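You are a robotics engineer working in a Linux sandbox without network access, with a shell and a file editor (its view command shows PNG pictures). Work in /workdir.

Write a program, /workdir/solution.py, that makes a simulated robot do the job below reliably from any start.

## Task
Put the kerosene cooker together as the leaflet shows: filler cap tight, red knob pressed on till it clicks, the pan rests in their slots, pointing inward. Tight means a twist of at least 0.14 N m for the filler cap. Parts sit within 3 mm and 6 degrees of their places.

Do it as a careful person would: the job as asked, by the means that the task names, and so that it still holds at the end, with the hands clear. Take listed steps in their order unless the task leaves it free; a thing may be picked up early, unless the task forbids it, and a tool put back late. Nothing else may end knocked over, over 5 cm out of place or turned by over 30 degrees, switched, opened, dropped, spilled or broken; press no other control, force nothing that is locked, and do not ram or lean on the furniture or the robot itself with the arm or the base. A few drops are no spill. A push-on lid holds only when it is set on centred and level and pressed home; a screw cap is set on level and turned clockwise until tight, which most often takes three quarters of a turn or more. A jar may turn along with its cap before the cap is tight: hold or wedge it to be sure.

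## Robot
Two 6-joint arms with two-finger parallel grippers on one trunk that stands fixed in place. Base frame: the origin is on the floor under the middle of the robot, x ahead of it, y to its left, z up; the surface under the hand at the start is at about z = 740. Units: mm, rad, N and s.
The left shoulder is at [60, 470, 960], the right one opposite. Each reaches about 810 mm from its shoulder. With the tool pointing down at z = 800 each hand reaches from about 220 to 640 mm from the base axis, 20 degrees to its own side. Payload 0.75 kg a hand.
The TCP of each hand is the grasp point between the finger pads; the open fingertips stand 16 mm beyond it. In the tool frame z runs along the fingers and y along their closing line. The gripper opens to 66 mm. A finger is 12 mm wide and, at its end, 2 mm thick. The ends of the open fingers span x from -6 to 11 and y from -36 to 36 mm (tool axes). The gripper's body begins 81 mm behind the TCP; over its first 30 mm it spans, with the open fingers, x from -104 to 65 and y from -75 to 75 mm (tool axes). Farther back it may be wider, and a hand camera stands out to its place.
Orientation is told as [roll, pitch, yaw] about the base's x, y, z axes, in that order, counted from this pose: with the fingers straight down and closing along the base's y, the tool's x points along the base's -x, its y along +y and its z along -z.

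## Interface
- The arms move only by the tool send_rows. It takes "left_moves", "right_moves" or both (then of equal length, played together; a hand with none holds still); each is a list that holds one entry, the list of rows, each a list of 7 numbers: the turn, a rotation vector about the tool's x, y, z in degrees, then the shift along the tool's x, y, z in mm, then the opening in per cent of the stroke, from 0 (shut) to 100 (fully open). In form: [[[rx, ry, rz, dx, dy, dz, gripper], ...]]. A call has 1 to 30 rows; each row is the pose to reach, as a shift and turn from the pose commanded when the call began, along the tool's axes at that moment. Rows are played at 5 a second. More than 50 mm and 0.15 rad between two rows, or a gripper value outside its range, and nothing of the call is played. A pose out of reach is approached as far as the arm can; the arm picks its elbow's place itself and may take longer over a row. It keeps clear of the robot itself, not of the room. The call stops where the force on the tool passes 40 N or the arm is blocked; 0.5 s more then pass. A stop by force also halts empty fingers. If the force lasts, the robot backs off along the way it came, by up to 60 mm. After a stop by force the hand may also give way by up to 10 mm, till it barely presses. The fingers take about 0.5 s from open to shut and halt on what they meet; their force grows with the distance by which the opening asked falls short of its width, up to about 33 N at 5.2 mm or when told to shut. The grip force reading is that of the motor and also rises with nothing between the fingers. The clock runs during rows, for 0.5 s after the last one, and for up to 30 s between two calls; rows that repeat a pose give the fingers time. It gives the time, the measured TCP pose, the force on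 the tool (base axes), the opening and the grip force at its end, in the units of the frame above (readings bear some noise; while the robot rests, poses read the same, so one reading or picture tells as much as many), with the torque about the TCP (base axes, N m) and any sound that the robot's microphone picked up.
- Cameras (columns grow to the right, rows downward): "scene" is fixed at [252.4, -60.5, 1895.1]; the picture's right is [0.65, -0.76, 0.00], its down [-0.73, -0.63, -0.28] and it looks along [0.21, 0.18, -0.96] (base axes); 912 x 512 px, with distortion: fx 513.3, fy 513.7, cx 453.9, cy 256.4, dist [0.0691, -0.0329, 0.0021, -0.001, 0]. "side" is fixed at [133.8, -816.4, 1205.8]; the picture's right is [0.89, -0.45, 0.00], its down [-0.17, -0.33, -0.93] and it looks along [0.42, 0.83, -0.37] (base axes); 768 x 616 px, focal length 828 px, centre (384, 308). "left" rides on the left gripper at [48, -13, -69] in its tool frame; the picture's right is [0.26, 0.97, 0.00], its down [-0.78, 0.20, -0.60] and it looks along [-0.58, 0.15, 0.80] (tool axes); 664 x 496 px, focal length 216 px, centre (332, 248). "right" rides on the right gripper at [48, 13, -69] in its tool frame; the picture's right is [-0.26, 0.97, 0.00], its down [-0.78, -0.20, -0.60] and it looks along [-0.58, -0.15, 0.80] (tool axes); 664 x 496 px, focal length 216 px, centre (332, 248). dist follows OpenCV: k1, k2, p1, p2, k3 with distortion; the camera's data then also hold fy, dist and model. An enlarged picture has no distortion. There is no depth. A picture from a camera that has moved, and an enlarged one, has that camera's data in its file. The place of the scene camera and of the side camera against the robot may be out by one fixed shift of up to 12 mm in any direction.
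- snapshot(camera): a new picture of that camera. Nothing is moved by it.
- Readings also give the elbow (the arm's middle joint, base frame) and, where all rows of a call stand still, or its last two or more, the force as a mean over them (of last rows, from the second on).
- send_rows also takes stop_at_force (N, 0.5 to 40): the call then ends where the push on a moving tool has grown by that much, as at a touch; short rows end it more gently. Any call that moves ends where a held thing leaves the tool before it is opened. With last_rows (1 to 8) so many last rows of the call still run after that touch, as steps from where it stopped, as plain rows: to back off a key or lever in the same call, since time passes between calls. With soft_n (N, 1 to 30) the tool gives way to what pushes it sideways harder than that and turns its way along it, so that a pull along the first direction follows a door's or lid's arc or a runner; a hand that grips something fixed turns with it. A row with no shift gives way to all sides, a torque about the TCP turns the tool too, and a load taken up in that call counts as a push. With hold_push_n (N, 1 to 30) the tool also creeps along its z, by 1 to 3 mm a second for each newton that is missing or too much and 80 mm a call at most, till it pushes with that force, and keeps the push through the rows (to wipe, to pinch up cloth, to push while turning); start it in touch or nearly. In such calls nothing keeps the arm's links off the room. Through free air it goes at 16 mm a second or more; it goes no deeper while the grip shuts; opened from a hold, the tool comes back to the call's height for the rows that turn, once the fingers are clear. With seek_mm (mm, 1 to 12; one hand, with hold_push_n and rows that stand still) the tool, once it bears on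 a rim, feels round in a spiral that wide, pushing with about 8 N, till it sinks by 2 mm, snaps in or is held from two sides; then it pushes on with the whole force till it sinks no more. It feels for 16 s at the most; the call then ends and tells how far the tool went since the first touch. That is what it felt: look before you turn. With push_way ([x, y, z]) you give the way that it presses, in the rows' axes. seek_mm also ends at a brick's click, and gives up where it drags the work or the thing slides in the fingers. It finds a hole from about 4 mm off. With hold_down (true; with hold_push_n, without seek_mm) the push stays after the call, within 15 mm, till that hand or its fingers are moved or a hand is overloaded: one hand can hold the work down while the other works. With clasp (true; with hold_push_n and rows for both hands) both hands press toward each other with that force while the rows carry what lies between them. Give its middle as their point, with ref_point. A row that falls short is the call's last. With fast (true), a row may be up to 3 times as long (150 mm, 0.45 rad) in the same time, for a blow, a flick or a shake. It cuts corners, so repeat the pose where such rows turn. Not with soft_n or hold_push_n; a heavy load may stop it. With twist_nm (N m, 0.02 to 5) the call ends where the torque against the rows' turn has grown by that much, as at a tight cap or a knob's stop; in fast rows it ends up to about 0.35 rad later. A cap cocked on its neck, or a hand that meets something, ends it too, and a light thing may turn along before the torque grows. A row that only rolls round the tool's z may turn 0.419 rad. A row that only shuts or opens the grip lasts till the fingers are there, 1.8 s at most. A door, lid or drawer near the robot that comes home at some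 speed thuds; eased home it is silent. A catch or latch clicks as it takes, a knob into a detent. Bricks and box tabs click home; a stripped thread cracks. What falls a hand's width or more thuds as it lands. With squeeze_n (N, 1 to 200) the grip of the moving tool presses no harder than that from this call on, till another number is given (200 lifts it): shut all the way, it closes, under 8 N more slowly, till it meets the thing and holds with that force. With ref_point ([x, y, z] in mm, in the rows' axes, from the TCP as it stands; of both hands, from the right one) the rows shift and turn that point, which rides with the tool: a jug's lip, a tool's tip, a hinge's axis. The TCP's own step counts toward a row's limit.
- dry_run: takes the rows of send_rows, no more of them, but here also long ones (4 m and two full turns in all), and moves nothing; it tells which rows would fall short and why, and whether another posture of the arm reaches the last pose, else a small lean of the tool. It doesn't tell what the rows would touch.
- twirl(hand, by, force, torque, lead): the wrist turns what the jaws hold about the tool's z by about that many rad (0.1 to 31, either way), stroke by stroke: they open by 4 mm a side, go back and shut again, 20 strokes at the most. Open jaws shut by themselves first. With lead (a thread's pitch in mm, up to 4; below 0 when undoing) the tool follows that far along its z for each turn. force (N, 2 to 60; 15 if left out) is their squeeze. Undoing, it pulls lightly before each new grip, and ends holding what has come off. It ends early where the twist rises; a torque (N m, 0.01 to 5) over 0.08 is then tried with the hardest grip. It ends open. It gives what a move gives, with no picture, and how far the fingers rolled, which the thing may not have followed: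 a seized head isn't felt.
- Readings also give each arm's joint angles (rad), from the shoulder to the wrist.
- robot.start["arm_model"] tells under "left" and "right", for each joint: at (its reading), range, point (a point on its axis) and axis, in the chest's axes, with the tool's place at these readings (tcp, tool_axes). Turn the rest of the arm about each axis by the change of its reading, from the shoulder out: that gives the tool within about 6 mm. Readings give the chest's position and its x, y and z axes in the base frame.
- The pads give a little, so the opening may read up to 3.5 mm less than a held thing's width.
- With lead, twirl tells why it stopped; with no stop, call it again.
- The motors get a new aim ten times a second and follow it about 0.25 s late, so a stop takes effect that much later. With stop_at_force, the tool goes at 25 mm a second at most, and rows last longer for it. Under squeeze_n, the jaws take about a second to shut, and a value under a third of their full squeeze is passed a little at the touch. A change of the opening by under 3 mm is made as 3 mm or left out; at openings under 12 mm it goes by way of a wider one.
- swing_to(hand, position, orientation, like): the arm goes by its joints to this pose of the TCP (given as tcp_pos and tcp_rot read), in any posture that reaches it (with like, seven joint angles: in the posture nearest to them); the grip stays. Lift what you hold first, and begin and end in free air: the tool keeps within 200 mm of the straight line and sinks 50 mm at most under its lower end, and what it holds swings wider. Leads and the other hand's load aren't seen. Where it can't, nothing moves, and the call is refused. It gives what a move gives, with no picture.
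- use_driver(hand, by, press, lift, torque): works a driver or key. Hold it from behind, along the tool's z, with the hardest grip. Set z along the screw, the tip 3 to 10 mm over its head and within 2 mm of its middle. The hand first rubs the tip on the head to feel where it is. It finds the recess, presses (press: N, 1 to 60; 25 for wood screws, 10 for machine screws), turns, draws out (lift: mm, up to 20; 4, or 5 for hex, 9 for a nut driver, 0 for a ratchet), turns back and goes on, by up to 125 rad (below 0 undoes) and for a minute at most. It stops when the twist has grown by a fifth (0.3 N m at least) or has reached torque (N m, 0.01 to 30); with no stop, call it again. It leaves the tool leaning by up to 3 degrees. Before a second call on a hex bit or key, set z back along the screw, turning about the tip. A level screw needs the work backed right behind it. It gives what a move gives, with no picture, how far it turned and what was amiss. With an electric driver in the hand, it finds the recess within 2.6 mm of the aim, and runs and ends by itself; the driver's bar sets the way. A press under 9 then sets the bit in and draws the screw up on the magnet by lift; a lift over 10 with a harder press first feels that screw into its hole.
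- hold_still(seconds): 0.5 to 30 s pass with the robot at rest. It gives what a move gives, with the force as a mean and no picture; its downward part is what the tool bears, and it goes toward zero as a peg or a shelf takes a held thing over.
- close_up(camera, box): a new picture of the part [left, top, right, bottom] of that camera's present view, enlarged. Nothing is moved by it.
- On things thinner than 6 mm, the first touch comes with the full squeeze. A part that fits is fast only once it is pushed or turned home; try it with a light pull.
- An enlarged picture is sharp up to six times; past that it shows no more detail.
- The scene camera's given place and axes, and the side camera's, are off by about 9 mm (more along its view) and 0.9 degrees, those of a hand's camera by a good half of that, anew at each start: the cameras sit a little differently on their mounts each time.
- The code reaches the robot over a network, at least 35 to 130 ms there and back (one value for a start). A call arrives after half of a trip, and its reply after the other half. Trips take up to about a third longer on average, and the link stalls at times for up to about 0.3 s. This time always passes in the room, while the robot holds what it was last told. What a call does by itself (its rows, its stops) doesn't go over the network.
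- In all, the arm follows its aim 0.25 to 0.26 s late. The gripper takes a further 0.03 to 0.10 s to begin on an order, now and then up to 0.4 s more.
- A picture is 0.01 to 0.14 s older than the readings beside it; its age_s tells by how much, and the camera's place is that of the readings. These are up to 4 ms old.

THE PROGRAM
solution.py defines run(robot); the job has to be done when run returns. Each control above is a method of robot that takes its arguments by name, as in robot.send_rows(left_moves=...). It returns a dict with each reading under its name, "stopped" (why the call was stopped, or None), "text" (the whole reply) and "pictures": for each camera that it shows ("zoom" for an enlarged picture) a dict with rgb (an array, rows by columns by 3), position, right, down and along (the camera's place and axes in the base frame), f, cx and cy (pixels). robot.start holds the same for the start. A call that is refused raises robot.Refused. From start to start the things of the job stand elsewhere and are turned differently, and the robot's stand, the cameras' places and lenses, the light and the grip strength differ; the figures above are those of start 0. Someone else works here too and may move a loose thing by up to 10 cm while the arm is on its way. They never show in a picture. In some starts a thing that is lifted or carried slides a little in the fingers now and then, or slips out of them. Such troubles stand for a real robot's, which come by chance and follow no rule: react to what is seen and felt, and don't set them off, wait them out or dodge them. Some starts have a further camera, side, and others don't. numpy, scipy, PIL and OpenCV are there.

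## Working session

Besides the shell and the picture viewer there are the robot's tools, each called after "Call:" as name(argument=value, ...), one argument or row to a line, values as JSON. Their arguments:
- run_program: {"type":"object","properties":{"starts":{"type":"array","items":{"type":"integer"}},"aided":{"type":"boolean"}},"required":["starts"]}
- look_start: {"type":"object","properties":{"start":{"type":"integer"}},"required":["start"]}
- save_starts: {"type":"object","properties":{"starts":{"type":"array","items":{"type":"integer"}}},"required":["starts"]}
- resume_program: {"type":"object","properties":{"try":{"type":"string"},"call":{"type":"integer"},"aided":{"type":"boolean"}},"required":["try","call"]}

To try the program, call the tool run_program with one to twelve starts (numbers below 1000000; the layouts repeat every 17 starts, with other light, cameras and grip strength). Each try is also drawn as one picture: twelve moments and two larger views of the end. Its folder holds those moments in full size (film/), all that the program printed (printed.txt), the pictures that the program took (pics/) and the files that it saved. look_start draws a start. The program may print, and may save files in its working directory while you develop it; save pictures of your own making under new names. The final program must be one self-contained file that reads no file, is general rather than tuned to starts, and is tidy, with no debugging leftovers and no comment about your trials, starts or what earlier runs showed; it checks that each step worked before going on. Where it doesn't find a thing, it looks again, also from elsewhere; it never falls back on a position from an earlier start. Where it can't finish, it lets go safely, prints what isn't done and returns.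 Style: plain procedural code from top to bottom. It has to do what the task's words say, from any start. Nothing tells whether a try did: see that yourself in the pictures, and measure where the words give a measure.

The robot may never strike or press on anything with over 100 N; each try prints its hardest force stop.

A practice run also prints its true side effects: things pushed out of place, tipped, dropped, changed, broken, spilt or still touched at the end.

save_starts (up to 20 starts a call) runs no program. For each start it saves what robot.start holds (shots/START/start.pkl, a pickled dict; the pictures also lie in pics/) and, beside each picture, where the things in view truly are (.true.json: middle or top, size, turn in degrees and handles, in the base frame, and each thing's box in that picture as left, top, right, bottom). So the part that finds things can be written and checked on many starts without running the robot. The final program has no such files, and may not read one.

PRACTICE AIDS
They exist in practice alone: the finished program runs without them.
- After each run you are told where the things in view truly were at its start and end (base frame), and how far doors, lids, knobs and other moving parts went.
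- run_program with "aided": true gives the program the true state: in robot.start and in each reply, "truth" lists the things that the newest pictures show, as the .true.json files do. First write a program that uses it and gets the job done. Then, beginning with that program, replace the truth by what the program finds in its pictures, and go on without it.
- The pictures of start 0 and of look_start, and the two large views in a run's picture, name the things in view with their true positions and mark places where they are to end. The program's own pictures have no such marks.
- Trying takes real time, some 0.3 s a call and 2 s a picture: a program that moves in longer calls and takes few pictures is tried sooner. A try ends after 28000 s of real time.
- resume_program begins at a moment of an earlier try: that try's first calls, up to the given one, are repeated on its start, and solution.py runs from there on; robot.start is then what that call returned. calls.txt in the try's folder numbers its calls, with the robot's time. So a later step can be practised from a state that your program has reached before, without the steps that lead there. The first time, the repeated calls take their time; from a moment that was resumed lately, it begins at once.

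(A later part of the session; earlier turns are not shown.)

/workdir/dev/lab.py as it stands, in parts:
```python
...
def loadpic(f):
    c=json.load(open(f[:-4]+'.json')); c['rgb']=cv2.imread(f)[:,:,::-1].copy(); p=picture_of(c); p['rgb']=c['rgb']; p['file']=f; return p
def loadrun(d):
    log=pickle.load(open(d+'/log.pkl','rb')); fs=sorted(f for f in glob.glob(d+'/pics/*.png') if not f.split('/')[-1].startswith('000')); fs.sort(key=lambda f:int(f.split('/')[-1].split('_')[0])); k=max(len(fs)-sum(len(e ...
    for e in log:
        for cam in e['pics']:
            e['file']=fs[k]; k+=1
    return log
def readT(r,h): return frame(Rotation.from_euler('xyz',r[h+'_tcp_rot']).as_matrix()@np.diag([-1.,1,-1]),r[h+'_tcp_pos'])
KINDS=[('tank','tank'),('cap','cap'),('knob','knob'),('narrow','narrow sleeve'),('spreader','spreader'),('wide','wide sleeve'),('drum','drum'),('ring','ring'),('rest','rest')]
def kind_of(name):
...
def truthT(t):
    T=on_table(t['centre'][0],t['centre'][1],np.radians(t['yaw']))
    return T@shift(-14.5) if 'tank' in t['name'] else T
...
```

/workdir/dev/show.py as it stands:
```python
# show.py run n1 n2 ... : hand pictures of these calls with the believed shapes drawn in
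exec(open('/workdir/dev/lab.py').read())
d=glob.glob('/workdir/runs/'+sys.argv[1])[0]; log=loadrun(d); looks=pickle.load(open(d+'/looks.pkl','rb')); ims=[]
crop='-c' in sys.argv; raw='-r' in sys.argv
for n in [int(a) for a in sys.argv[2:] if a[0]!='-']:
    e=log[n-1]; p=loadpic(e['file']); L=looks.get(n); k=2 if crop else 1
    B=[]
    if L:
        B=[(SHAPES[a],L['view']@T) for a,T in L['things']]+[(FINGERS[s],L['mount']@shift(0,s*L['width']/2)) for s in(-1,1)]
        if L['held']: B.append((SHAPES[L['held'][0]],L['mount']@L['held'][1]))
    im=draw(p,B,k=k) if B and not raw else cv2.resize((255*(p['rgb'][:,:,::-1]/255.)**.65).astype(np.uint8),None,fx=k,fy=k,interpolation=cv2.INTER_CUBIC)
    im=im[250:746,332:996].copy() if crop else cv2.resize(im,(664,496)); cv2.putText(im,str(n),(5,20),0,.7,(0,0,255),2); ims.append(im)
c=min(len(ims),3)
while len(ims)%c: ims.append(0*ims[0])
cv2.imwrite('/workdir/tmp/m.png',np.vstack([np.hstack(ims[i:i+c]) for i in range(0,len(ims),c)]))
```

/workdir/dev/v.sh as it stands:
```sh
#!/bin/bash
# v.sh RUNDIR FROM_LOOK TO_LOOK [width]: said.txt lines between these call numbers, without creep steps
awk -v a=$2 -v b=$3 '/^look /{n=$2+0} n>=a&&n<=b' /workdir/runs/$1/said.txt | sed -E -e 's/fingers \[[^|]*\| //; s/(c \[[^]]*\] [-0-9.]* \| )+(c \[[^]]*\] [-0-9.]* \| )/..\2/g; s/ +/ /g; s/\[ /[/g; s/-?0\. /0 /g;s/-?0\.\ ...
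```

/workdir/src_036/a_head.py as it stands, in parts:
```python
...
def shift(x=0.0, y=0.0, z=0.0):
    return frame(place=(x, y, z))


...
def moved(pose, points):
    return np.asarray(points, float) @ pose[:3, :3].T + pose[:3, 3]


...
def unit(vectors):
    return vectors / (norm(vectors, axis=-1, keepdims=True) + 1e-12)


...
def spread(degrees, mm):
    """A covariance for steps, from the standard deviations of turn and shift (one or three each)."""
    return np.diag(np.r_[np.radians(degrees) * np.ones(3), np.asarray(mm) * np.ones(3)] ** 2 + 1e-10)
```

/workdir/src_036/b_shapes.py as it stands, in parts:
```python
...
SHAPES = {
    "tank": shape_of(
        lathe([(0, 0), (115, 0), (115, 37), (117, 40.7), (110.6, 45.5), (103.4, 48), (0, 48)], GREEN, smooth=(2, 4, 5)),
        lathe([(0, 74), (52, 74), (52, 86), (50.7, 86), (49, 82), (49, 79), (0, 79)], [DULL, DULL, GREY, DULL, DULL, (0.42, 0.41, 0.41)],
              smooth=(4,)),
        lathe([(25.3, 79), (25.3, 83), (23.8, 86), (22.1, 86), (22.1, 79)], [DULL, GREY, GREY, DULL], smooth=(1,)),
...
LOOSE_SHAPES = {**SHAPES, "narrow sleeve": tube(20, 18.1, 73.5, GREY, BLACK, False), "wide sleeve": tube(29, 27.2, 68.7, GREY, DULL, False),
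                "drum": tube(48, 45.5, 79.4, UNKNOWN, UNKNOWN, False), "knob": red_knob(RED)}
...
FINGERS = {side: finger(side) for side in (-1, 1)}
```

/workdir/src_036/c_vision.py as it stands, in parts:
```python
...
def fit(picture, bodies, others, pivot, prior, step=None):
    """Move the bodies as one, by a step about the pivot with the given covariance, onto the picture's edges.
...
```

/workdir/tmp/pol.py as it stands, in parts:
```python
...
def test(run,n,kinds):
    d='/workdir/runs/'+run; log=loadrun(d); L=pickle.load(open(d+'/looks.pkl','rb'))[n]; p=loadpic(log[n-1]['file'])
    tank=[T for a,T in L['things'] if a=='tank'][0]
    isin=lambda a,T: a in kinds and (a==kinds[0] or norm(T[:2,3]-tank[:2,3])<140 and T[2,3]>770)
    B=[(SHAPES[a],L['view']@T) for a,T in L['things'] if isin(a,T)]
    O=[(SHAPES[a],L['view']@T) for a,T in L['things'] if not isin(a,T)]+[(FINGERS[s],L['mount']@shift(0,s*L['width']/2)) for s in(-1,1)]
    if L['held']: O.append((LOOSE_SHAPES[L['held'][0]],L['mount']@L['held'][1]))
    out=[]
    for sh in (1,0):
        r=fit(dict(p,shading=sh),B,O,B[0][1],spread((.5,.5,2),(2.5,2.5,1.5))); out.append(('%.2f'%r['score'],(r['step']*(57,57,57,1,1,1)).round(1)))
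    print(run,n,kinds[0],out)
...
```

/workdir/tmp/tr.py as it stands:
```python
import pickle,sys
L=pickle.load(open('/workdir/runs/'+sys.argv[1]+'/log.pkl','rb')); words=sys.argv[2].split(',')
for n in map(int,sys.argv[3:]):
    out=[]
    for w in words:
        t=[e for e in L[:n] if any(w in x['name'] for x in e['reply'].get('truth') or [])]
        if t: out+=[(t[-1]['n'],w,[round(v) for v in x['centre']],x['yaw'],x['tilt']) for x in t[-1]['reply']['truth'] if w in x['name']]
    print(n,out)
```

```bash
cd /workdir; dev/v.sh 039_start73 51 70 200 | cut -c1-200; cat > tmp/j.py <<'EOF'
exec(open('/workdir/dev/lab.py').read())
d='/workdir/runs/'+sys.argv[1]; log=pickle.load(open(d+'/log.pkl','rb')); h=sys.argv[2]
for e in log[int(sys.argv[3])-1:int(sys.argv[4])]:
    r=e['reply']
    if e['name']=='send_rows': print(e['n'],len(list(e['args'].values())[0][0]),r[h+'_tcp_pos'],r[h+'_joint angles'],r[h+'_wrist_force'],r.get('stopped'),[k for k in r if 'reach' in k or 'short' in k])
EOF
python3 tmp/j.py 039_start73 right 51 70
python3 - <<'EOF'
import glob,re
tot=iso=0; N=[]
for d in sorted(glob.glob('/workdir/runs/03[1-9]_start*')):
    try: t=open(d+'/said.txt').read()
    except: continue
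    for part in t.split('==== mount cap')[1:]:
        s=[int(b) for a,b in re.findall(r'stroke (\d+) (\d)',part.split('====')[0])]
        if s: print(d[14:],''.join(map(str,s)),end='; ')
EOF
```

```text
look 51 | cap 10 0.75 1523 [-0.3 0 0 -0.8 -1.8 0.3] | tank 1 0.65 2831 [0.4 -0.2 0.2 0.7 2.4 -0.3] | 
CHECKPOINT 51 | 
drag total 1.8 150 | 
==== drag right (-1-40j) [481.2 -40.4] | 
look 54 | cap 10 0.72 1271 [-0.3 0.3 0 0 -1.8 0.2] | tank 1 0.68 2464 [0.2 -0.1 -0.2 0.2 0.8 -0.2] | 
look 56 | cap 10 0.72 1375 [-0.1 0.1 0.1 0.6 -0.4 -0.3] | tank 1 0.08 2488 [0 -0.1 0.1 -5.3 2.2 0.1] | tank 1 0.69 2251 [0.4 -0.2 0.7 -23.2 -20 3.3] | miss [25.7 14.9 0 ] 0.3 | 
look 58 | cap 10 0.69 1530 [-0.2 0.1 0 0.4 0 0.2] | tank 1 0.08 2498 [-0.1 0 -1. 1.2 -5.5 0 ] | tank 1 0.67 2017 [0.3 -0.1 0.3 -37. -34.2 4.9] | miss [43.5 22.9 1. ] 0.3 | 
look 67 | cap 10 0.72 976 [0 0.4 0.1 0.4 0.4 0.6] | tank 1 0.71 1865 [0.1 0 -0.2 -0.6 -1. -0.2] | miss [63.8 52.8 90.8] 17.0 | 
52 1 [467.4, -110.4, 944.9] [0.646, 0.48, 0.0, 1.316, 0.243, 1.056, -0.724] [0.8, 0.6, -4.8] None []
53 7 [476.2, -108.0, 980.7] [0.702, 0.67, 0.0, 0.827, 0.037, 1.548, -0.552] [-13.4, -10.9, -4.3] None []
55 2 [476.9, -108.5, 942.7] [0.702, 0.682, 0.0, 0.935, 0.037, 1.442, -0.559] [1.7, 0.1, 3.4] None []
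57 2 [504.6, -94.1, 941.6] [0.689, 0.867, 0.0, 0.597, 0.037, 1.595, -0.557] [-13.9, -11.7, -2.6] None []
59 5 [484.8, -119.9, 850.6] [0.675, 1.115, 0.0, 0.435, 0.042, 1.82, -0.548] [-15.0, -10.5, -0.4] None []
60 8 [488.1, -116.9, 856.6] [0.674, 1.079, 0.0, 0.48, 0.045, 1.773, -0.552] [4.2, 4.1, -4.3] None []
61 7 [487.4, -117.6, 857.9] [0.674, 1.072, 0.0, 0.49, 0.044, 1.772, -0.555] [14.5, 11.9, -1.4] None []
62 7 [487.6, -118.8, 855.8] [0.672, 1.089, 0.0, 0.466, 0.042, 1.789, -0.553] [9.5, 8.1, -1.4] None []
63 7 [486.0, -118.7, 855.6] [0.674, 1.072, 0.0, 0.497, 0.044, 1.772, -0.55] [14.7, 12.2, -1.4] None []
64 7 [485.7, -122.7, 849.7] [0.67, 1.103, 0.0, 0.461, 0.04, 1.806, -0.555] [1.5, 1.8, -4.1] None []
65 8 [488.2, -121.2, 858.0] [0.668, 1.07, 0.0, 0.494, 0.044, 1.777, -0.559] [1.0, 0.7, -3.7] None []
66 7 [486.7, -122.1, 852.2] [0.668, 1.091, 0.0, 0.476, 0.042, 1.792, -0.546] [2.4, 1.6, -4.1] None []
68 8 [487.5, -118.7, 854.2] [0.674, 1.084, 0.0, 0.482, 0.038, 1.777, -0.555] [17.2, 13.1, -1.1] None []
69 7 [484.8, -119.8, 853.8] [0.675, 1.098, 0.0, 0.459, 0.04, 1.806, -0.553] [0.8, -0.1, -4.2] None []
70 8 [487.7, -118.2, 859.5] [0.675, 1.082, 0.0, 0.466, 0.038, 1.791, -0.555] [5.6, 5.3, -3.6] None []
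031_start0 000000000000000012; 031_start1 000000000000000012; 031_start11 000000000000000012; 031_start12 000000000000000012; 031_start14 000000000000000012; 031_start16 000000000000000012; 031_start2 000000000000000012; 031_start3 0000000000000000012; 031_start5 000000000000000012; 031_start6 000000000000000012; 031_start9 000000000000000012; 036_start34 000000000000000012; 036_start36 000000000000000012; 036_start37 000000000000000012; 036_start39 000000000000000012; 036_start40 000000000000000012; 036_start43 000000000000000012; 036_start44 000000000000000012; 036_start45 000000000000000012; 036_start46 000000000000000012; 036_start47 000000000000000012; 036_start48 000000000000000012; 036_start50 000000000000000012; 039_start72 000000000000000012; 039_start73 010000000000000000000000; 039_start73 012; 039_start74 000000000000000012; 039_start75 000000000000000012; 039_start76 000000000000000012; 039_start77 000000000000000012; 039_start78 0000000000000000012; 039_start79 000000000000000012; 039_start80 000000000000000012; 039_start81 000000000000000012; 039_start82 000000000000000012; 039_start84 000000000000000012; 
```

```bash
cd /workdir; python3 tmp/j.py 039_start73 right 205 232; python3 tmp/tr.py 039_start73 cap 205 216 223 230 237 244 251; dev/v.sh 039_start73 216 260 200 | cut -c1-230; dev/v.sh 039_start73 455 500 200 | grep -v "^look.*slid" | cut -c1-250
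```

```text
206 6 [420.6, -47.0, 835.4] [0.88, 0.838, 0.0, 1.007, -0.042, 1.274, 3.053] [-10.7, -13.6, 7.6] None ['right hand out of reach, approached as far as the arm can']
207 1 [420.7, -45.1, 830.4] [0.88, 0.846, 0.0, 1.007, -0.038, 1.262, 3.053] [-4.3, -4.3, 1.2] None []
208 6 [421.8, -43.6, 822.9] [0.88, 0.86, 0.0, 1.009, -0.037, 1.243, 2.279] [-0.7, 0.6, 5.3] None []
209 1 [420.0, -43.5, 822.9] [0.881, 0.86, 0.0, 1.011, -0.033, 1.246, 2.272] [-3.1, -1.9, 4.2] None []
210 12 [419.9, -43.4, 822.9] [0.881, 0.86, 0.0, 1.009, -0.035, 1.246, 2.306] [0.0, 0.5, 0.0] stopped in row 3 (right hand): the torque grew by the amount asked; the commanded pose is now the measured one []
211 1 [419.9, -43.5, 822.9] [0.881, 0.86, 0.0, 1.009, -0.035, 1.248, 2.304] [-1.1, -0.9, -0.4] None []
212 2 [418.7, -46.3, 821.1] [0.881, 0.857, 0.0, 1.021, -0.04, 1.246, 2.26] [8.3, 12.3, -2.1] None []
213 1 [422.0, -50.4, 833.9] [0.873, 0.859, 0.0, 0.974, -0.04, 1.318, 2.229] [-10.0, -12.4, 0.3] None []
214 1 [422.5, -49.6, 833.6] [0.873, 0.873, 0.0, 0.949, -0.037, 1.337, 2.229] [-9.8, -12.1, 0.1] None []
215 1 [419.9, -48.3, 833.6] [0.878, 0.873, 0.0, 0.948, -0.037, 1.344, 2.231] [0.7, -2.5, -0.6] None []
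217 1 [420.0, -47.8, 833.7] [0.878, 0.873, 0.0, 0.948, -0.037, 1.34, 2.231] [3.4, 5.3, -0.7] None []
218 1 [420.5, -47.6, 833.7] [0.878, 0.873, 0.0, 0.949, -0.037, 1.337, 2.231] [0.3, 0.0, 0.3] None []
219 12 [419.7, -47.7, 833.5] [0.876, 0.873, 0.0, 0.949, -0.031, 1.339, 3.049] [-7.2, -8.2, -0.5] None ['right hand out of reach, approached as far as the arm can']
220 1 [420.0, -47.6, 833.5] [0.876, 0.873, 0.0, 0.949, -0.03, 1.337, 3.053] [3.3, 4.5, -0.3] None []
221 6 [420.5, -48.3, 834.9] [0.874, 0.873, 0.0, 0.944, -0.03, 1.346, 2.255] [-3.1, -2.3, -1.0] None []
222 1 [420.6, -48.3, 835.0] [0.874, 0.873, 0.0, 0.944, -0.03, 1.346, 2.244] [4.2, 6.0, 0.3] None []
223 12 [419.6, -47.9, 834.9] [0.876, 0.871, 0.0, 0.946, -0.031, 1.346, 3.053] [-6.2, -5.2, -0.9] None ['right hand out of reach, approached as far as the arm can']
224 1 [421.7, -49.6, 834.9] [0.871, 0.871, 0.0, 0.944, -0.031, 1.346, 3.053] [-2.5, -1.8, -0.8] None []
225 6 [422.7, -48.3, 835.3] [0.871, 0.871, 0.0, 0.944, -0.031, 1.34, 2.253] [-1.0, 0.4, -1.3] None []
226 1 [423.0, -48.0, 835.3] [0.871, 0.871, 0.0, 0.944, -0.031, 1.339, 2.25] [6.4, 7.0, -1.1] None []
227 1 [422.4, -49.1, 831.3] [0.871, 0.871, 0.0, 0.96, -0.033, 1.325, 2.244] [11.4, 12.3, -2.1] None []
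228 1 [422.4, -50.2, 831.1] [0.871, 0.871, 0.0, 0.96, -0.037, 1.326, 2.244] [6.2, 6.6, -3.3] None []
229 1 [421.7, -51.2, 831.4] [0.871, 0.871, 0.0, 0.96, -0.037, 1.333, 2.234] [-1.8, -1.6, -3.3] None []
231 1 [421.0, -50.6, 831.7] [0.874, 0.869, 0.0, 0.96, -0.038, 1.333, 2.238] [8.8, 9.4, -3.1] None []
205 [(205, 'cap', [418, -42, 827], 104.0, 0)]
216 [(216, 'cap', [418, -42, 827], 94.0, 0)]
223 [(223, 'cap', [418, -42, 827], 1.0, 0)]
230 [(230, 'cap', [418, -42, 827], 1.0, 0)]
237 [(237, 'cap', [418, -42, 827], -46.0, 0)]
244 [(244, 'cap', [419, -42, 826], -92.0, 0)]
251 [(251, 'cap', [419, -41, 826], -139.0, 0)]
look 216 | knob 9 0.58 1378 [-0.2 -0.1 -0.1 -0.2 -0.3 0.4] | tank 2 0.80 2539 [0.1 0.1 0.3 0.2 0.1 0 ] | miss [0.6 -1.2 -1.6] 0.5 | stroke 2 0 32.9 | stroke 3 0 32.9 | 
look 230 | knob 9 0.57 1272 [-0.1 -0.1 -0.1 0.4 0 0.2] | tank 2 0.78 2556 [0.1 0.1 -0.1 -0.2 -0.1 -0.2] | miss [-1.5 1.9 0.7] 0.3 | 
look 232 | knob 9 0.57 1308 [-0.1 -0.1 0 -0.1 -0.1 0.3] | tank 2 0.75 2578 [0.1 0.1 0.1 0 0 -0.3] | miss [-0.9 1.2 0.4] 0.2 | stroke 4 0 32.4 | stroke 5 0 32.9 | 
look 245 | knob 9 0.56 1359 [-0.1 -0.1 0.1 0.1 0 0.4] | tank 2 0.77 2621 [0.1 0.1 0.1 0.3 0.5 -0.2] | miss [-1. 1.3 -2.5] 0.1 | 
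look 248 | knob 9 0.55 1342 [-0.1 -0.1 0 -0.2 -0.3 0.5] | tank 2 0.79 2647 [0.1 0 0 0.1 0.1 -0.7] | miss [-1.2 -0.9 -1.9] 0.5 | stroke 6 0 32.6 | stroke 7 0 32.9 | 
look 457 | grip 0.53 0.60 [0 0.3 0 -0.2 0.1 0.1] | narrow sleeve 8 0.71 996 [0 0.1 0 0.1 -0.4 -0.1] | tank 2 0.54 882 [0 0 0.2 -0.1 0.5 0 ] | 
above 10.4 [([429.0, -222.0, 826.0], 5.0, 0, [815.0, 837.0])] | 
look 460 | grip 0.58 0.58 [0 0 0 0 0 0] | narrow sleeve 8 0.75 1088 [0 0 0 0 0.3 0.1] | tank 2 0.58 891 [0 -0.1 -0.1 0 -0.4 -0.1] | miss [0.4 0.4 -0.6] 0.3 | ..c [-0.6 -1.3 -9.8] 5.8 | 
look 475 | grip 0.61 0.54 [0 0 0 0 0 0] | narrow sleeve 8 0.71 981 [0 0 -0.1 0.1 0 0.1] | tank 2 0.54 914 [0 0 0 -0.3 0.1 0 ] | 
above 10.0 [([427.0, -222.0, 826.0], 6.0, 3, [814.0, 838.0])] | 
look 478 | grip 0.59 0.61 [0 -0.1 0 -0.1 0 0 ] | narrow sleeve 8 0.74 1082 [0 0.1 0.1 -0.1 0.1 0 ] | tank 2 0.57 838 [0 0 0 0.2 0 0.1] | miss [-1. -0.5 -0.4] 0.4 | ..c [0.8 -0.3 0.1] 1.9 | 
look 492 | grip 0.60 0.56 [0 -0.1 0 0 0 0 ] | narrow sleeve 8 0.71 1006 [0 0.1 0 -0.1 -0.1 -0.1] | tank 2 0.56 787 [0 0.1 -0.3 -1.2 -0.7 0.2] | 
above 0.0 [] | ..c [0.6 0.7 -0.4] 1.5 | press 7.3 [0.5 0.2 -2.1] | press 10.3 [0.5 0.2 -2. ] | press 13.1 [0.4 0.2 -1.9] | press 14.1 [0.1 0.2 -1.8] | SOUND 509 heard snap | press 16.2 [0.3 0.3 -1. ] 
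```

```bash
cd /workdir; cat > tmp/kn.py <<'EOF'
exec(open('/workdir/dev/lab.py').read())
import re
np.set_printoptions(precision=1)
for d in sorted(sum([glob.glob('/workdir/runs/%s*'%r) for r in sys.argv[1:]],[])):
    try: t=open(d+'/said.txt').read(); log=pickle.load(open(d+'/log.pkl','rb')); LK=pickle.load(open(d+'/looks.pkl','rb'))
    except: continue
    for part in t.split('==== mount knob')[1:]:
        part=part.split('====')[0]
        for n,ab in re.findall(r'look (\d+)[^\n]*\nabove (-?[\d.]+)',part):
            n=int(n); ns=sorted(LK); m=ns[ns.index(n)-1]; out=[]
            for k in (m,n):
                T=log[k-1]['reply']['truth']; kn=[x for x in T if 'knob' in x['name']]; tk=[x for x in T if 'tank' in x['name']]
                if not kn or not tk: continue
                P=truthT(tk[0]); L=LK[k]; B=[T for a,T in L['things'] if a=='tank'][0]
                true=moved(inv(P),kn[0]['centre'])-(135.2,0,73); bel=moved(inv(B)@L['tool']@L['held'][1],(0,0,11))-(135.2,0,73)
                out.append((true,true-bel))
            print(d[14:],part.split()[0][0],part.split('|')[0].split()[-1],n,ab,*['%s err %s'%o for o in out])
EOF
python3 tmp/kn.py 036 039 | cut -c1-170
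```

```text
036_start34 r 0 458 -0.8 [-1.4  0.1 21. ] err [-1.1 -0.8  0.4] [-0.5 -0.2  3. ] err [-1.1 -0.1  0.8]
036_start36 r 16 216 -1.1 [-0.8  1.1 22. ] err [-1.7  1.1  1.4] [-0.8  1.1  3. ] err [-1.   1.6  1.1]
036_start37 r 32 273 0.2 [-1.4  0.1 22. ] err [-0.5  0.4  1.6] [-0.5 -0.2  4. ] err [-0.2  0.   0.8]
036_start39 r 0 305 1.5 [-0.5  0.3 22. ] err [-0.6  1.   2. ] [-0.5  0.3  5. ] err [-1.   1.   0.5]
036_start40 r 16 235 0.2 [ 0.4 -1.3 22. ] err [ 0.2 -1.6  1.9] [-0.6 -0.3  5. ] err [-0.6 -1.1  1.8]
036_start43 r 0 282 -0.8 [-1.1  1.3 23. ] err [-1.   0.7 -0.2] [-0.6  0.5  3. ] err [-1.4  0.6  0.8]
036_start44 r 0 241 -1.3 [-1.2 -0.2 23. ] err [-1.7 -0.3  1.6] [-0.6  0.5  3. ] err [-2.2  0.5  1.3]
036_start45 r 0 213 1.0 [ 0.3 -0.  21. ] err [-0.7  0.5  0.6] [-0.7 -0.   4. ] err [-2.2 -0.1 -0. ]
036_start46 r 16 275 -1.2 [-1.3  0.7 22. ] err [-1.   1.9  0.4] [-0.5  1.8  2. ] err [-0.7  2.4  0.2]
036_start46 r 0 335 -0.5 [-1.3  0.7 21. ] err [-1.3  0.6  0.5] [-0.5  1.8  3. ] err [-1.2  1.5  0.5]
036_start47 r 0 469 0.2 [ 0.4  0.5 22. ] err [-0.1 -0.3  1. ] [-0.1 -0.8  4. ] err [-1.2 -0.7  0.8]
036_start48 r 40 291 -0.4 [-0.1  0.5 21. ] err [-0.4 -0.2  1.4] [-0.7 -0.3  3. ] err [-3.  -1.1  0.4]
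036_start50 r 8 330 5.4 [ 0.9  0.8 22. ] err [ 0.4 -0.3  2.7] [ 0.   1.2 11. ] err [0.1 1.6 2.6]
036_start50 r 8 362 0.8 [-1.7 -0.2 23. ] err [0.  0.5 2.4] [-0.4  0.3  6. ] err [ 0.1 -4.5  2.2]
036_start50 r 32 433 -0.8 [-1.3 -1.4 22. ] err [-0.9 -1.   2. ] [ 0.  -0.9  3. ] err [ 0.2 -1.2  0.8]
039_start72 r 0 254 -0.4 [-1.2  1.1 21. ] err [-1.3  0.5 -0.5] [-0.5 -0.2  3. ] err [-1.4 -0.6  0.4]
039_start73 r 0 442 10.4 [-2.1  0.7 20. ] err [-2.6  1.1 -0.2] [-3.4  1.3 13. ] err [-2.6  0.9 -0.4]
039_start73 r 0 457 10.4 [-2.4  1.6 20. ] err [-2.9  1.  -0.2] [-4.6  2.  13. ] err [-3.2  0.9 -0.4]
039_start73 r 0 475 10.0 [-2.7 -0.6 21. ] err [-2.8  1.1 -0.6] [-4.   0.1 13. ] err [-2.4  1.3  0. ]
039_start73 r 0 492 0.0 [-1.5  1.9 21. ] err [-2.2  0.7 -0.4] [-0.8  0.   2. ] err [-3.4  1.1 -1. ]
039_start74 r 0 240 -1.7 [-0.1 -0.1 20. ] err [ 0.5 -0.5  0.2] [-0.1 -0.1  1. ] err [-0.2 -0.8 -0.3]
039_start75 r 0 197 12.4 [-3.7 -0.  19. ] err [-3.2  0.8 -1.9] [-3.6  2.  13. ] err [-3.   1.7 -2.4]
039_start75 r 0 210 13.4 [-4.6  3.  19. ] err [-3.6  1.4 -2.3] [-3.6  3.  13. ] err [-3.7  1.7 -3.4]
039_start75 r 0 223 12.4 [-3.7 -1.  17. ] err [-3.6  1.2 -3.2] [-4.7  1.  13. ] err [-2.7  1.  -2.4]
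039_start75 r 0 239 5.1 [-2.6  2.9 18. ] err [-3.9  1.5 -1.2] [-0.7  0.9 10. ] err [-1.9  1.1  1.9]
039_start75 r 0 256 7.7 [-2.7 -0.1 22. ] err [-1.3 -0.3  1.6] [-2.7  0.9 12. ] err [-1.7  1.2  1.3]
039_start75 r 0 335 -0.2 [-2.6  1.9 19. ] err [-2.6  0.9 -1.4] [-0.7  0.9  2. ] err [-2.1  1.4 -0.8]
039_start76 r 0 220 0.4 [-1.2  0.4 22. ] err [-0.4  0.8  0.2] [0.1 0.9 4. ] err [-0.7  0.3  0.6]
039_start77 r 0 279 -0.8 [-1.9 -1.1 22. ] err [-1.4 -0.7  0.2] [-0.5 -1.2  3. ] err [-0.4 -0.7  0.8]
039_start78 r 0 265 0.3 [-2.5  0.6 21. ] err [-1.9 -0.   0.5] [-0.5 -0.4  4. ] err [-1.1 -0.1  0.7]
039_start79 r 0 212 0.0 [-0.2  1.6 22. ] err [-1.3  0.8  0.8] [-0.2  1.6  4. ] err [-0.7  1.4  1. ]
039_start80 r 16 266 -0.7 [-0.6  1.  23. ] err [-0.8  0.7  1.3] [0.8 1.3 4. ] err [-0.9  1.8  1.7]
039_start81 r 24 456 -0.9 [-0.3  0.8 21. ] err [0.4 0.9 0.2] [-0.4 -0.6  2. ] err [ 0.1 -0.1 -0.1]
039_start82 r 40 229 0.2 [-1.2 -0.2 21. ] err [-1.8 -0.6  0.7] [-0.6  0.5  3. ] err [-3.2 -1.  -0.2]
039_start84 r 8 294 -0.1 [ 0.5 -0.1 22. ] err [-0.1  1.   0.9] [0.1 0.8 4. ] err [-0.1  0.4  1.1]
```

```bash
cd /workdir; dev/v.sh 039_start75 176 200 250 | cut -c1-250; python3 dev/show.py 039_start75 184 186 197; cp tmp/m.png tmp/m1.png; python3 - <<'EOF'
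import pickle
L=pickle.load(open('/workdir/runs/039_start73/looks.pkl','rb')); print([n for n in L if 420<n<445])
L=pickle.load(open('/workdir/runs/039_start75/looks.pkl','rb')); print([n for n in L if 170<n<200])
EOF
```

```text
look 177 | tank 10 0.51 1387 [0 -0.1 0 -1. -0.1 -1.2] | knob 1 0.81 206 [0 0 0 0.4 0.1 0.7] | miss [0.2 0.8 0.5] 0.3 | width 20.5 | 
look 180 | grip 0.67 0.67 [0 0.1 0 0.4 0.1 0.9] | tank 10 0.67 895 [-0.2 0 0.1 0.3 0.4 0.6] | 
look 182 | grip 0.86 0.83 [0 0 0 0 0 0] | tank 10 0.66 1394 [-0.1 0.1 0 -0.5 -0.4 0.2] | slid -0.9 | 
look 184 | grip 0.84 0.84 [0 -0.1 0 0 0 0.1] | tank 10 0.69 1623 [0 0 -0.1 -0.6 -0.9 -0.6] | slid -0.8 | 
look 186 | grip 0.64 0.61 [0 0.2 0 0.2 0 0 ] | narrow sleeve 8 0.58 1651 [0.3 -0.5 -0.1 0.4 1.3 3. ] | tank 2 0.58 952 [0 -0.1 0 0 -0.5 -0.5] | 
look 188 | grip 0.57 0.55 [0 0.1 0 0 0 0 ] | narrow sleeve 8 0.63 1736 [0 0.1 -0.1 -0.2 0.3 1. ] | tank 2 0.54 707 [0 0 -0.2 -1.2 -1.3 -0.3] | miss [0.3 2.3 -2.3] 0.5 | 
look 190 | grip 0.61 0.57 [0 0.1 0 0 0 0 ] | narrow sleeve 8 0.64 1642 [0.2 -0.1 0 0.1 1. 1.2] | tank 2 0.46 812 [0 0 0 -0.1 -1.1 -0.6] | miss [0.9 -0.4 0.1] 0.5 | ..c [-0.6 -0.5 -12.4] 6.7 | 
look 197 | grip 0.58 0.54 [0 0.1 0 0 0 0 ] | narrow sleeve 8 0.65 1623 [-0.1 0 -0.2 1.7 -0.2 0.7] | tank 2 0.47 802 [0 -0.1 0.2 -1.5 -0.2 -0.9] | 
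above 12.4 [([472.0, -210.0, 826.0], -147.0, 1, [815.0, 837.0])] | 
look 200 | grip 0.57 0.54 [0 0.2 0 0 0 0 ] | narrow sleeve 8 0.65 1592 [-0.1 0 0 0.6 0.7 1.6] | tank 2 0.45 780 [0 0 0.1 -0.4 -0.3 -0.5] | miss [-0.8 -0.5 -0.3] 0.3 | ..c [-0.9 -0.1 -13.4] 7.3 | 
[422, 424, 426, 429, 432, 442]
[173, 175, 177, 180, 182, 184, 186, 188, 190, 197]
```

```bash
cd /workdir; python3 dev/show.py 039_start75 186 190 197; cp tmp/m.png tmp/m1.png; python3 dev/show.py 039_start73 429 432 442; python3 -c "
import cv2,numpy as np
cv2.imwrite('/workdir/tmp/m.png',np.vstack([cv2.imread('/workdir/tmp/m1.png'),cv2.imread('/workdir/tmp/m.png')]))"
```

```text
(no output)
```

View /workdir/tmp/m.png

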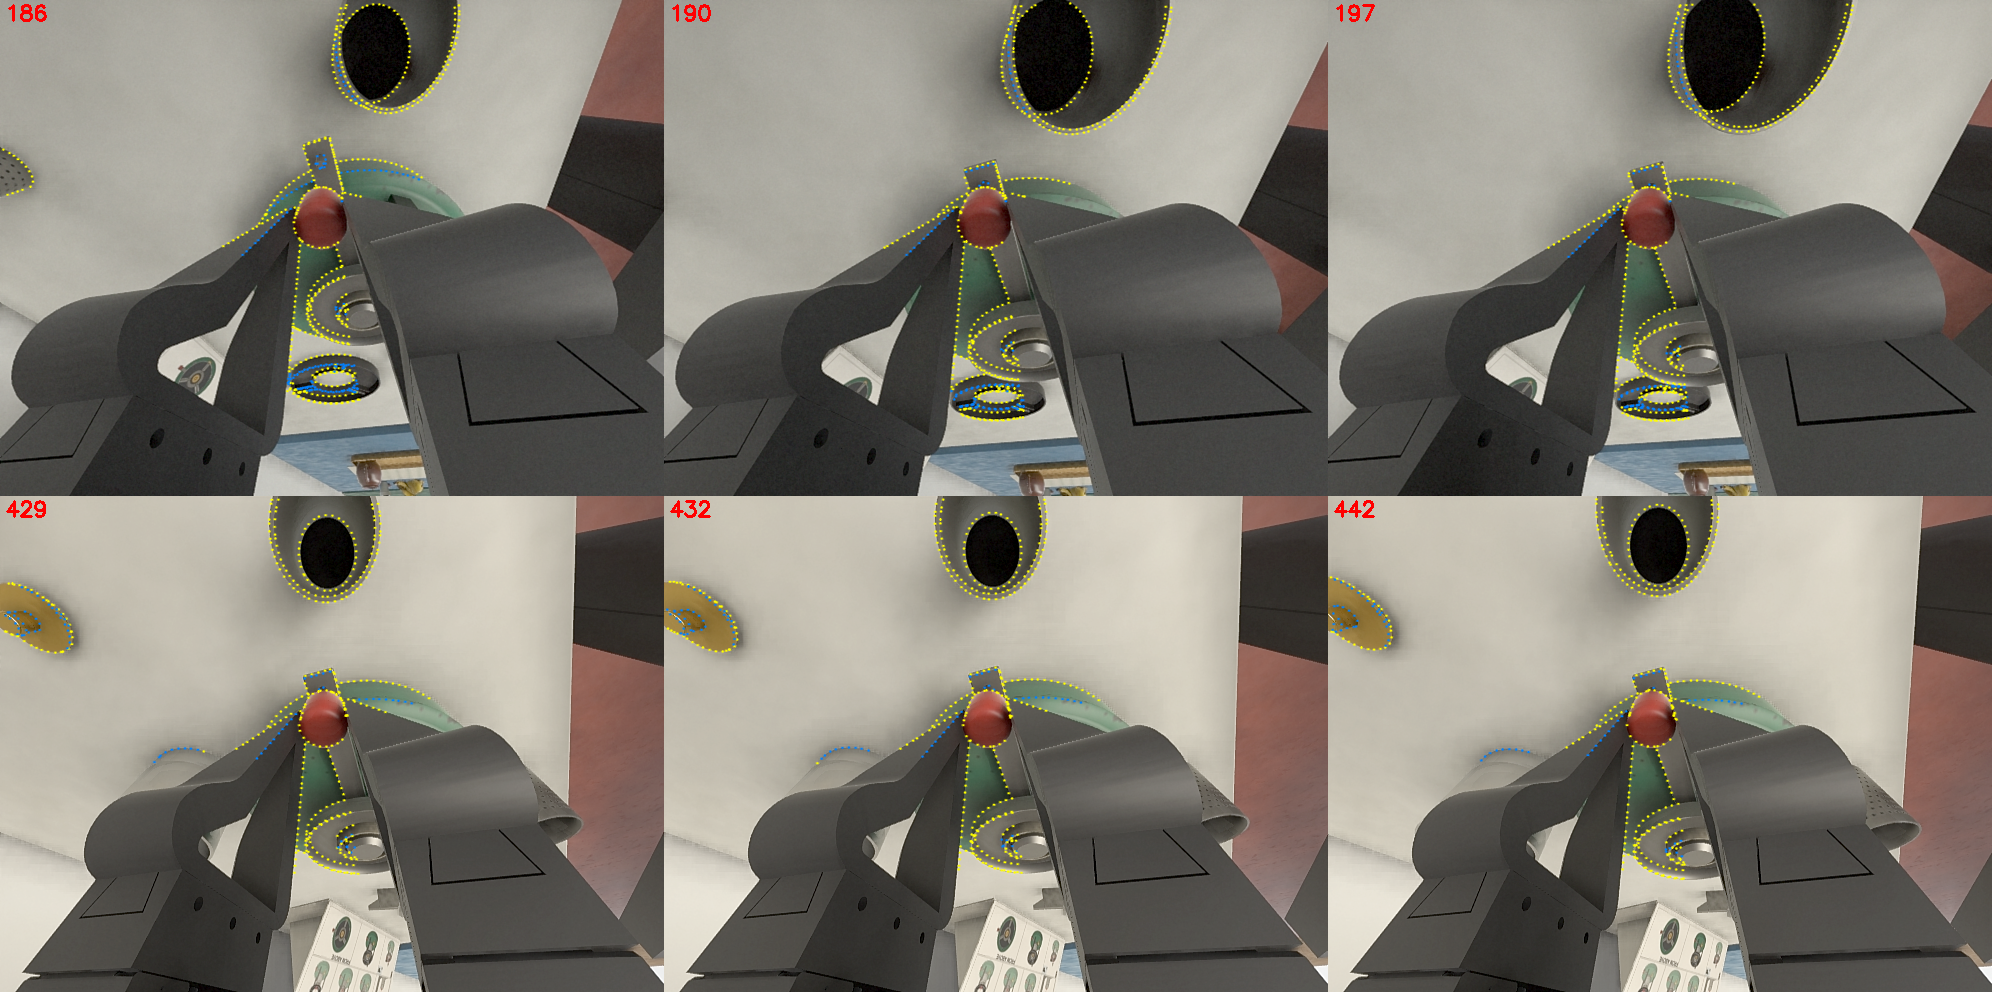

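```bash
cd /workdir; cat > tmp/kn2.py <<'EOF'
exec(open('/workdir/dev/lab.py').read())
import re
np.set_printoptions(precision=1)
R={}
WORD={'knob':('knob',11),'cap':('cap',9),'narrow':('narrow',36.75),'spreader':('spreader',12)}
for d in sorted(sum([glob.glob('/workdir/runs/%s*'%r) for r in sys.argv[2:]],[])):
    try: t=open(d+'/said.txt').read(); log=loadrun(d); LK=pickle.load(open(d+'/looks.pkl','rb'))
    except: continue
    word,h=WORD[sys.argv[1]]
    for part in t.split('==== mount '+word)[1:]:
        part=part.split('====')[0]
        for n,ab in re.findall(r'look (\d+)[^\n]*\nabove (-?[\d.]+)',part)[:2]:
            n=int(n); ns=sorted(LK); k=ns[ns.index(n)-1]
            T=log[k-1]['reply']['truth']; kn=[x for x in T if word in x['name']]; tk=[x for x in T if 'tank' in x['name']]
            if not kn or not tk: continue
            P=truthT(tk[0]); L=LK[k]; B=[T for a,T in L['things'] if a=='tank'][0]; p=loadpic(log[k-1]['file'])
            on=lambda a,T: a=='tank' or T[2,3]>770
            M=[(SHAPES[a],L['view']@T) for a,T in L['things'] if on(a,T)]
            O=[(SHAPES[a],L['view']@T) for a,T in L['things'] if not on(a,T)]+[(FINGERS[s],L['mount']@shift(0,s*L['width']/2)) for s in(-1,1)]+[(LOOSE_SHAPES[L['held'][0]],L['mount']@L['held'][1])]
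            true=moved(inv(P),kn[0]['centre']); out=[true-moved(inv(B)@L['tool']@L['held'][1],(0,0,h))]
            for pr in (spread((.4,.4,1),2),spread(1.5,5)):
                r=fit(p,M,O,L['mount'],pr); out.append(true-moved(inv(r['change']@L['view']@B)@L['mount']@L['held'][1],(0,0,h)))
            R[d[14:],k]=out
            if '-v' in os.environ.get('V',''): print(d[14:],k,ab,*out,int(r['length'].sum()))
A=np.array(list(R.values())); print(sys.argv[1],len(A)); print('mean',A.mean(0).tolist and A.mean(0).round(2).tolist()); print('std',A.std(0).round(2).tolist()); print('max',abs(A-A.mean(0)).max(0).round(1).tolist())
EOF
(python3 tmp/kn2.py cap 036 039 > tmp/r1.txt;  python3 tmp/kn2.py narrow 036 039 >> tmp/r1.txt ) & V=-v python3 tmp/kn2.py knob 036 039; wait; cat tmp/r1.txt
```

```text
036_start34 446 -0.8 [-1.1 -0.8  0.4] [-1.2 -0.8  0.2] [-1.3 -0.5  0.1] 1375
036_start36 206 -1.1 [-1.7  1.1  1.4] [-1.7  1.1  1.2] [-1.8  1.2  0.8] 1283
036_start37 260 0.2 [-0.5  0.4  1.6] [-0.4  0.4  1.7] [-0.4  0.4  1.7] 1295
036_start39 293 1.5 [-0.6  1.   2. ] [-0.5  0.9  2. ] [-0.5  1.1  0.6] 1126
036_start40 223 0.2 [ 0.2 -1.6  1.9] [ 0.4 -1.4  1.7] [ 0.8 -1.1  1. ] 1845
036_start43 268 -0.8 [-1.   0.7 -0.2] [-1.1  0.8 -0.5] [-1.8  0.9 -1.6] 1532
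036_start44 229 -1.3 [-1.7 -0.3  1.6] [-2.1  0.6  0.9] [-2.3  1.   0.2] 608
036_start45 203 1.0 [-0.7  0.5  0.6] [-0.7  0.5  0.5] [-0.8  0.5 -0.3] 1345
036_start46 261 -1.2 [-1.   1.9  0.4] [-1.1  1.9  0.3] [-1.1  2.  -1.5] 1304
036_start46 321 -0.5 [-1.3  0.6  0.5] [-1.3  0.5  0.4] [-1.3  0.4 -0.4] 1463
036_start47 457 0.2 [-0.1 -0.3  1. ] [-1.4 -0.2  0.2] [-1.7 -0.4 -0.5] 1371
036_start48 281 -0.4 [-0.4 -0.2  1.4] [-0.4 -0.3  1.4] [-0.5 -0.4  1.3] 2527
036_start50 317 5.4 [ 0.4 -0.3  2.7] [ 0.4 -0.5  2.4] [0.4 0.8 2.1] 1135
036_start50 342 0.8 [0.  0.5 2.4] [-0.   0.6  2.1] [-0.1  0.8  1.7] 1269
036_start50 417 -0.8 [-0.9 -1.   2. ] [-1.  -1.   2.1] [-1.  -1.   2.1] 1885
039_start72 240 -0.4 [-1.3  0.5 -0.5] [-1.4  0.4 -0.8] [-1.5  0.1 -1.8] 1546
039_start73 432 10.4 [-2.6  1.1 -0.2] [-2.5  1.2 -0.3] [-3.8  1.5  0.1] 882
039_start73 445 10.4 [-2.9  1.  -0.2] [-2.8  0.8 -0.3] [-4.2  1.  -0. ] 862
039_start74 227 -1.7 [ 0.5 -0.5  0.2] [ 0.5 -0.5  0.1] [ 0.5 -1.7  0. ] 2118
039_start75 190 12.4 [-3.2  0.8 -1.9] [-2.6  0.7 -0.7] [-1.6 -0.  -0.7] 829
039_start75 200 13.4 [-3.6  1.4 -2.3] [-2.7  1.3 -0.9] [-2.   0.7 -1.5] 815
039_start75 313 -0.2 [-2.6  0.9 -1.4] [-1.7  0.8 -0.7] [-1.4  0.9 -0.9] 803
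039_start76 206 0.4 [-0.4  0.8  0.2] [-0.5  0.8 -0.1] [-0.5  0.8 -0.2] 1505
039_start77 267 -0.8 [-1.4 -0.7  0.2] [-1.4 -0.7 -0. ] [-1.4 -1.  -0.6] 1381
039_start78 253 0.3 [-1.9 -0.   0.5] [-1.6  0.   0.7] [-1.3  0.2  1.1] 1532
039_start79 199 0.0 [-1.3  0.8  0.8] [-1.4  0.8  0.6] [-2.5  1.  -0.9] 1471
039_start80 245 -0.7 [-0.8  0.7  1.3] [-0.8  0.2  1.5] [-0.9  0.1  1.5] 2533
039_start81 445 -0.9 [0.4 0.9 0.2] [0.4 0.9 0.2] [0.4 1.  0.2] 3694
039_start82 216 0.2 [-1.8 -0.6  0.7] [-1.8 -0.6  0.7] [-1.8 -0.6  0.7] 3011
039_start84 282 -0.1 [-0.1  1.   0.9] [-0.2  1.   0.7] [-0.4  0.3  0.1] 1860
knob 30
mean [[-1.11, 0.34, 0.6], [-1.09, 0.34, 0.57], [-1.19, 0.33, 0.15]]
std [[1.06, 0.8, 1.16], [0.92, 0.76, 0.93], [1.11, 0.84, 1.09]]
max [[2.5, 2.0, 2.9], [1.7, 1.7, 1.8], [3.0, 2.0, 2.0]]
cap 24
mean [[-0.34, -0.09, 1.05], [-0.32, -0.09, 1.08], [-0.25, -0.07, 1.07]]
std [[0.86, 0.45, 0.45], [0.86, 0.47, 0.47], [0.79, 0.48, 0.47]]
max [[1.5, 1.3, 0.9], [1.5, 1.3, 0.9], [1.5, 1.3, 1.0]]
narrow 24
mean [[0.07, -0.09, 0.73], [0.08, -0.1, 0.75], [0.06, -0.12, 0.72]]
std [[0.38, 0.46, 0.45], [0.39, 0.46, 0.45], [0.39, 0.47, 0.45]]
max [[0.7, 0.9, 1.2], [0.8, 0.9, 1.1], [0.8, 0.9, 1.1]]
```

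```bash
cd /workdir; cat > tmp/kn3.py <<'EOF'
exec(open('/workdir/dev/lab.py').read())
import re
np.set_printoptions(precision=1)
R=[]
for d in sorted(sum([glob.glob('/workdir/runs/%s*'%r) for r in sys.argv[1:]],[])):
    try: t=open(d+'/said.txt').read(); log=pickle.load(open(d+'/log.pkl','rb')); LK=pickle.load(open(d+'/looks.pkl','rb'))
    except: continue
    for part in t.split('==== mount knob')[1:]:
        part=part.split('====')[0]
        for n,ab in re.findall(r'look (\d+)[^\n]*\nabove (-?[\d.]+)',part)[:1]:
            n=int(n); ns=sorted(LK); k=ns[ns.index(n)-1]; T=log[k-1]['reply'].get('truth') or []; kn=[x for x in T if 'knob' in x['name']]; tk=[x for x in T if 'tank' in x['name']]
            if not kn or not tk: continue
            # final seat of the knob as reference
            fin=None
            for e in log[n:]:
                T2=e['reply'].get('truth') or []; k2=[x for x in T2 if 'knob' in x['name'] and x['centre'][2]==813]; t2=[x for x in T2 if 'tank' in x['name']]
                if k2 and t2 and norm(np.subtract(t2[0]['centre'],tk[0]['centre']))<2: fin=np.array(k2[0]['centre']); break
            if fin is None: continue
            P=truthT(tk[0]); L=LK[k]; B=[T for a,T in L['things'] if a=='tank'][0]
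            err=P[:3,:3].T@(np.array(kn[0]['centre'])-fin)-(moved(inv(B)@L['tool']@L['held'][1],(0,0,11))-(135.2,0,73))
            cam=inv(L['view']@B)[:3,3]; f=unit(np.array([135.2-cam[0],-cam[1]]))
            R.append((np.degrees(np.arctan2(f[1],f[0]))%360,err[:2]@f,err[1]*f[0]-err[0]*f[1],err[2],*err[:2],float(ab),float(part.split('|')[0].split()[-1])))
R=np.array(sorted(R)); print(R); print(R.mean(0),R.std(0))
EOF
python3 tmp/kn3.py 031 036 039
```

```text
[[ 68.7  -1.   -1.2   1.9   0.8  -1.3   0.2  16. ]
 [ 72.3  -0.7  -0.9   1.9   0.7  -1.    0.4  16. ]
 [123.2   0.4  -0.3   1.6   0.    0.5   0.2  32. ]
 [129.3   1.8   0.1   0.8  -1.2   1.3   0.1  32. ]
 [134.7   2.1  -0.4   0.5  -1.2   1.8   0.   16. ]
 [137.9   2.3   0.6   2.1  -2.1   1.1   0.3  16. ]
 [139.1   1.6   0.    1.4  -1.2   1.   -1.1  16. ]
 [139.9   1.2  -0.4   0.4  -0.7   1.1  -1.2  16. ]
 [159.1   0.8   1.2   1.6  -1.1  -0.8  -1.3   0. ]
 [159.4   2.3   1.   -1.9  -2.5  -0.1  12.4   0. ]
 [160.7   1.8   0.7  -1.4  -1.9  -0.   -0.2   0. ]
 [160.8   1.3  -0.5   2.   -1.1   0.9   1.5   0. ]
 [161.1   2.   -0.5  -0.2  -1.7   1.1  10.4   0. ]
 [161.4   2.7   0.1  -1.5  -2.6   0.8   1.7   0. ]
 [163.5   1.1  -0.3   0.2  -0.9   0.6  -0.8   0. ]
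 [163.5   1.1   0.7  -0.2  -1.3  -0.3  -0.8   0. ]
 [163.9   1.4   0.8   0.4  -1.6  -0.4  -0.8   0. ]
 [165.    0.1  -0.6   1.    0.    0.6   0.2   0. ]
 [165.4   0.1  -0.5   0.6   0.    0.5   1.    0. ]
 [166.1   1.2   0.1   0.8  -1.2   0.2   0.    0. ]
 [166.7   2.1   0.7   0.5  -2.2  -0.2   0.3   0. ]
 [167.5   0.8   0.4   0.5  -0.9  -0.2  -0.5   0. ]
 [168.5   2.5   1.2  -1.2  -2.7  -0.7  -0.4   0. ]
 [169.    0.9  -0.5  -0.5  -0.8   0.6  -0.4   0. ]
 [169.9   1.2  -0.8  -0.3  -1.1   1.    0.4   0. ]
 [181.   -0.3   1.5   2.7   0.4  -1.5   5.4   8. ]
 [195.6   1.4   0.1   1.2  -1.3  -0.5   0.3   0. ]
 [196.5   0.5   0.    0.2  -0.5  -0.2   0.4   0. ]
 [237.    1.    0.6   1.   -0.   -1.2  -1.5   0. ]
 [239.8  -0.1  -0.3   0.9  -0.2   0.2  -0.1   8. ]
 [246.3   1.5  -0.7   0.7  -1.2  -1.1   0.2  40. ]
 [248.5  -0.2  -0.2   0.9  -0.1   0.3  -0.5  40. ]
 [248.9  -0.1   0.2   1.4   0.3   0.   -0.4  40. ]
 [252.3   0.2   0.6   0.2   0.6  -0.4  -1.7   0. ]
 [281.7  -0.9   0.2   0.2  -0.    0.9  -0.9  24. ]
 [303.7  -0.4  -0.9   2.   -1.   -0.1  -0.8  32. ]
 [304.6  -0.8  -0.7   1.3  -1.    0.3  -0.7  16. ]
 [340.1   1.2   0.6  -0.5   1.3   0.2   0.6   0. ]]
[184.5   0.9   0.1   0.6  -0.8   0.1   0.6   9.7] [59.3  1.   0.7  1.1  1.   0.8  2.8 13.4]
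```

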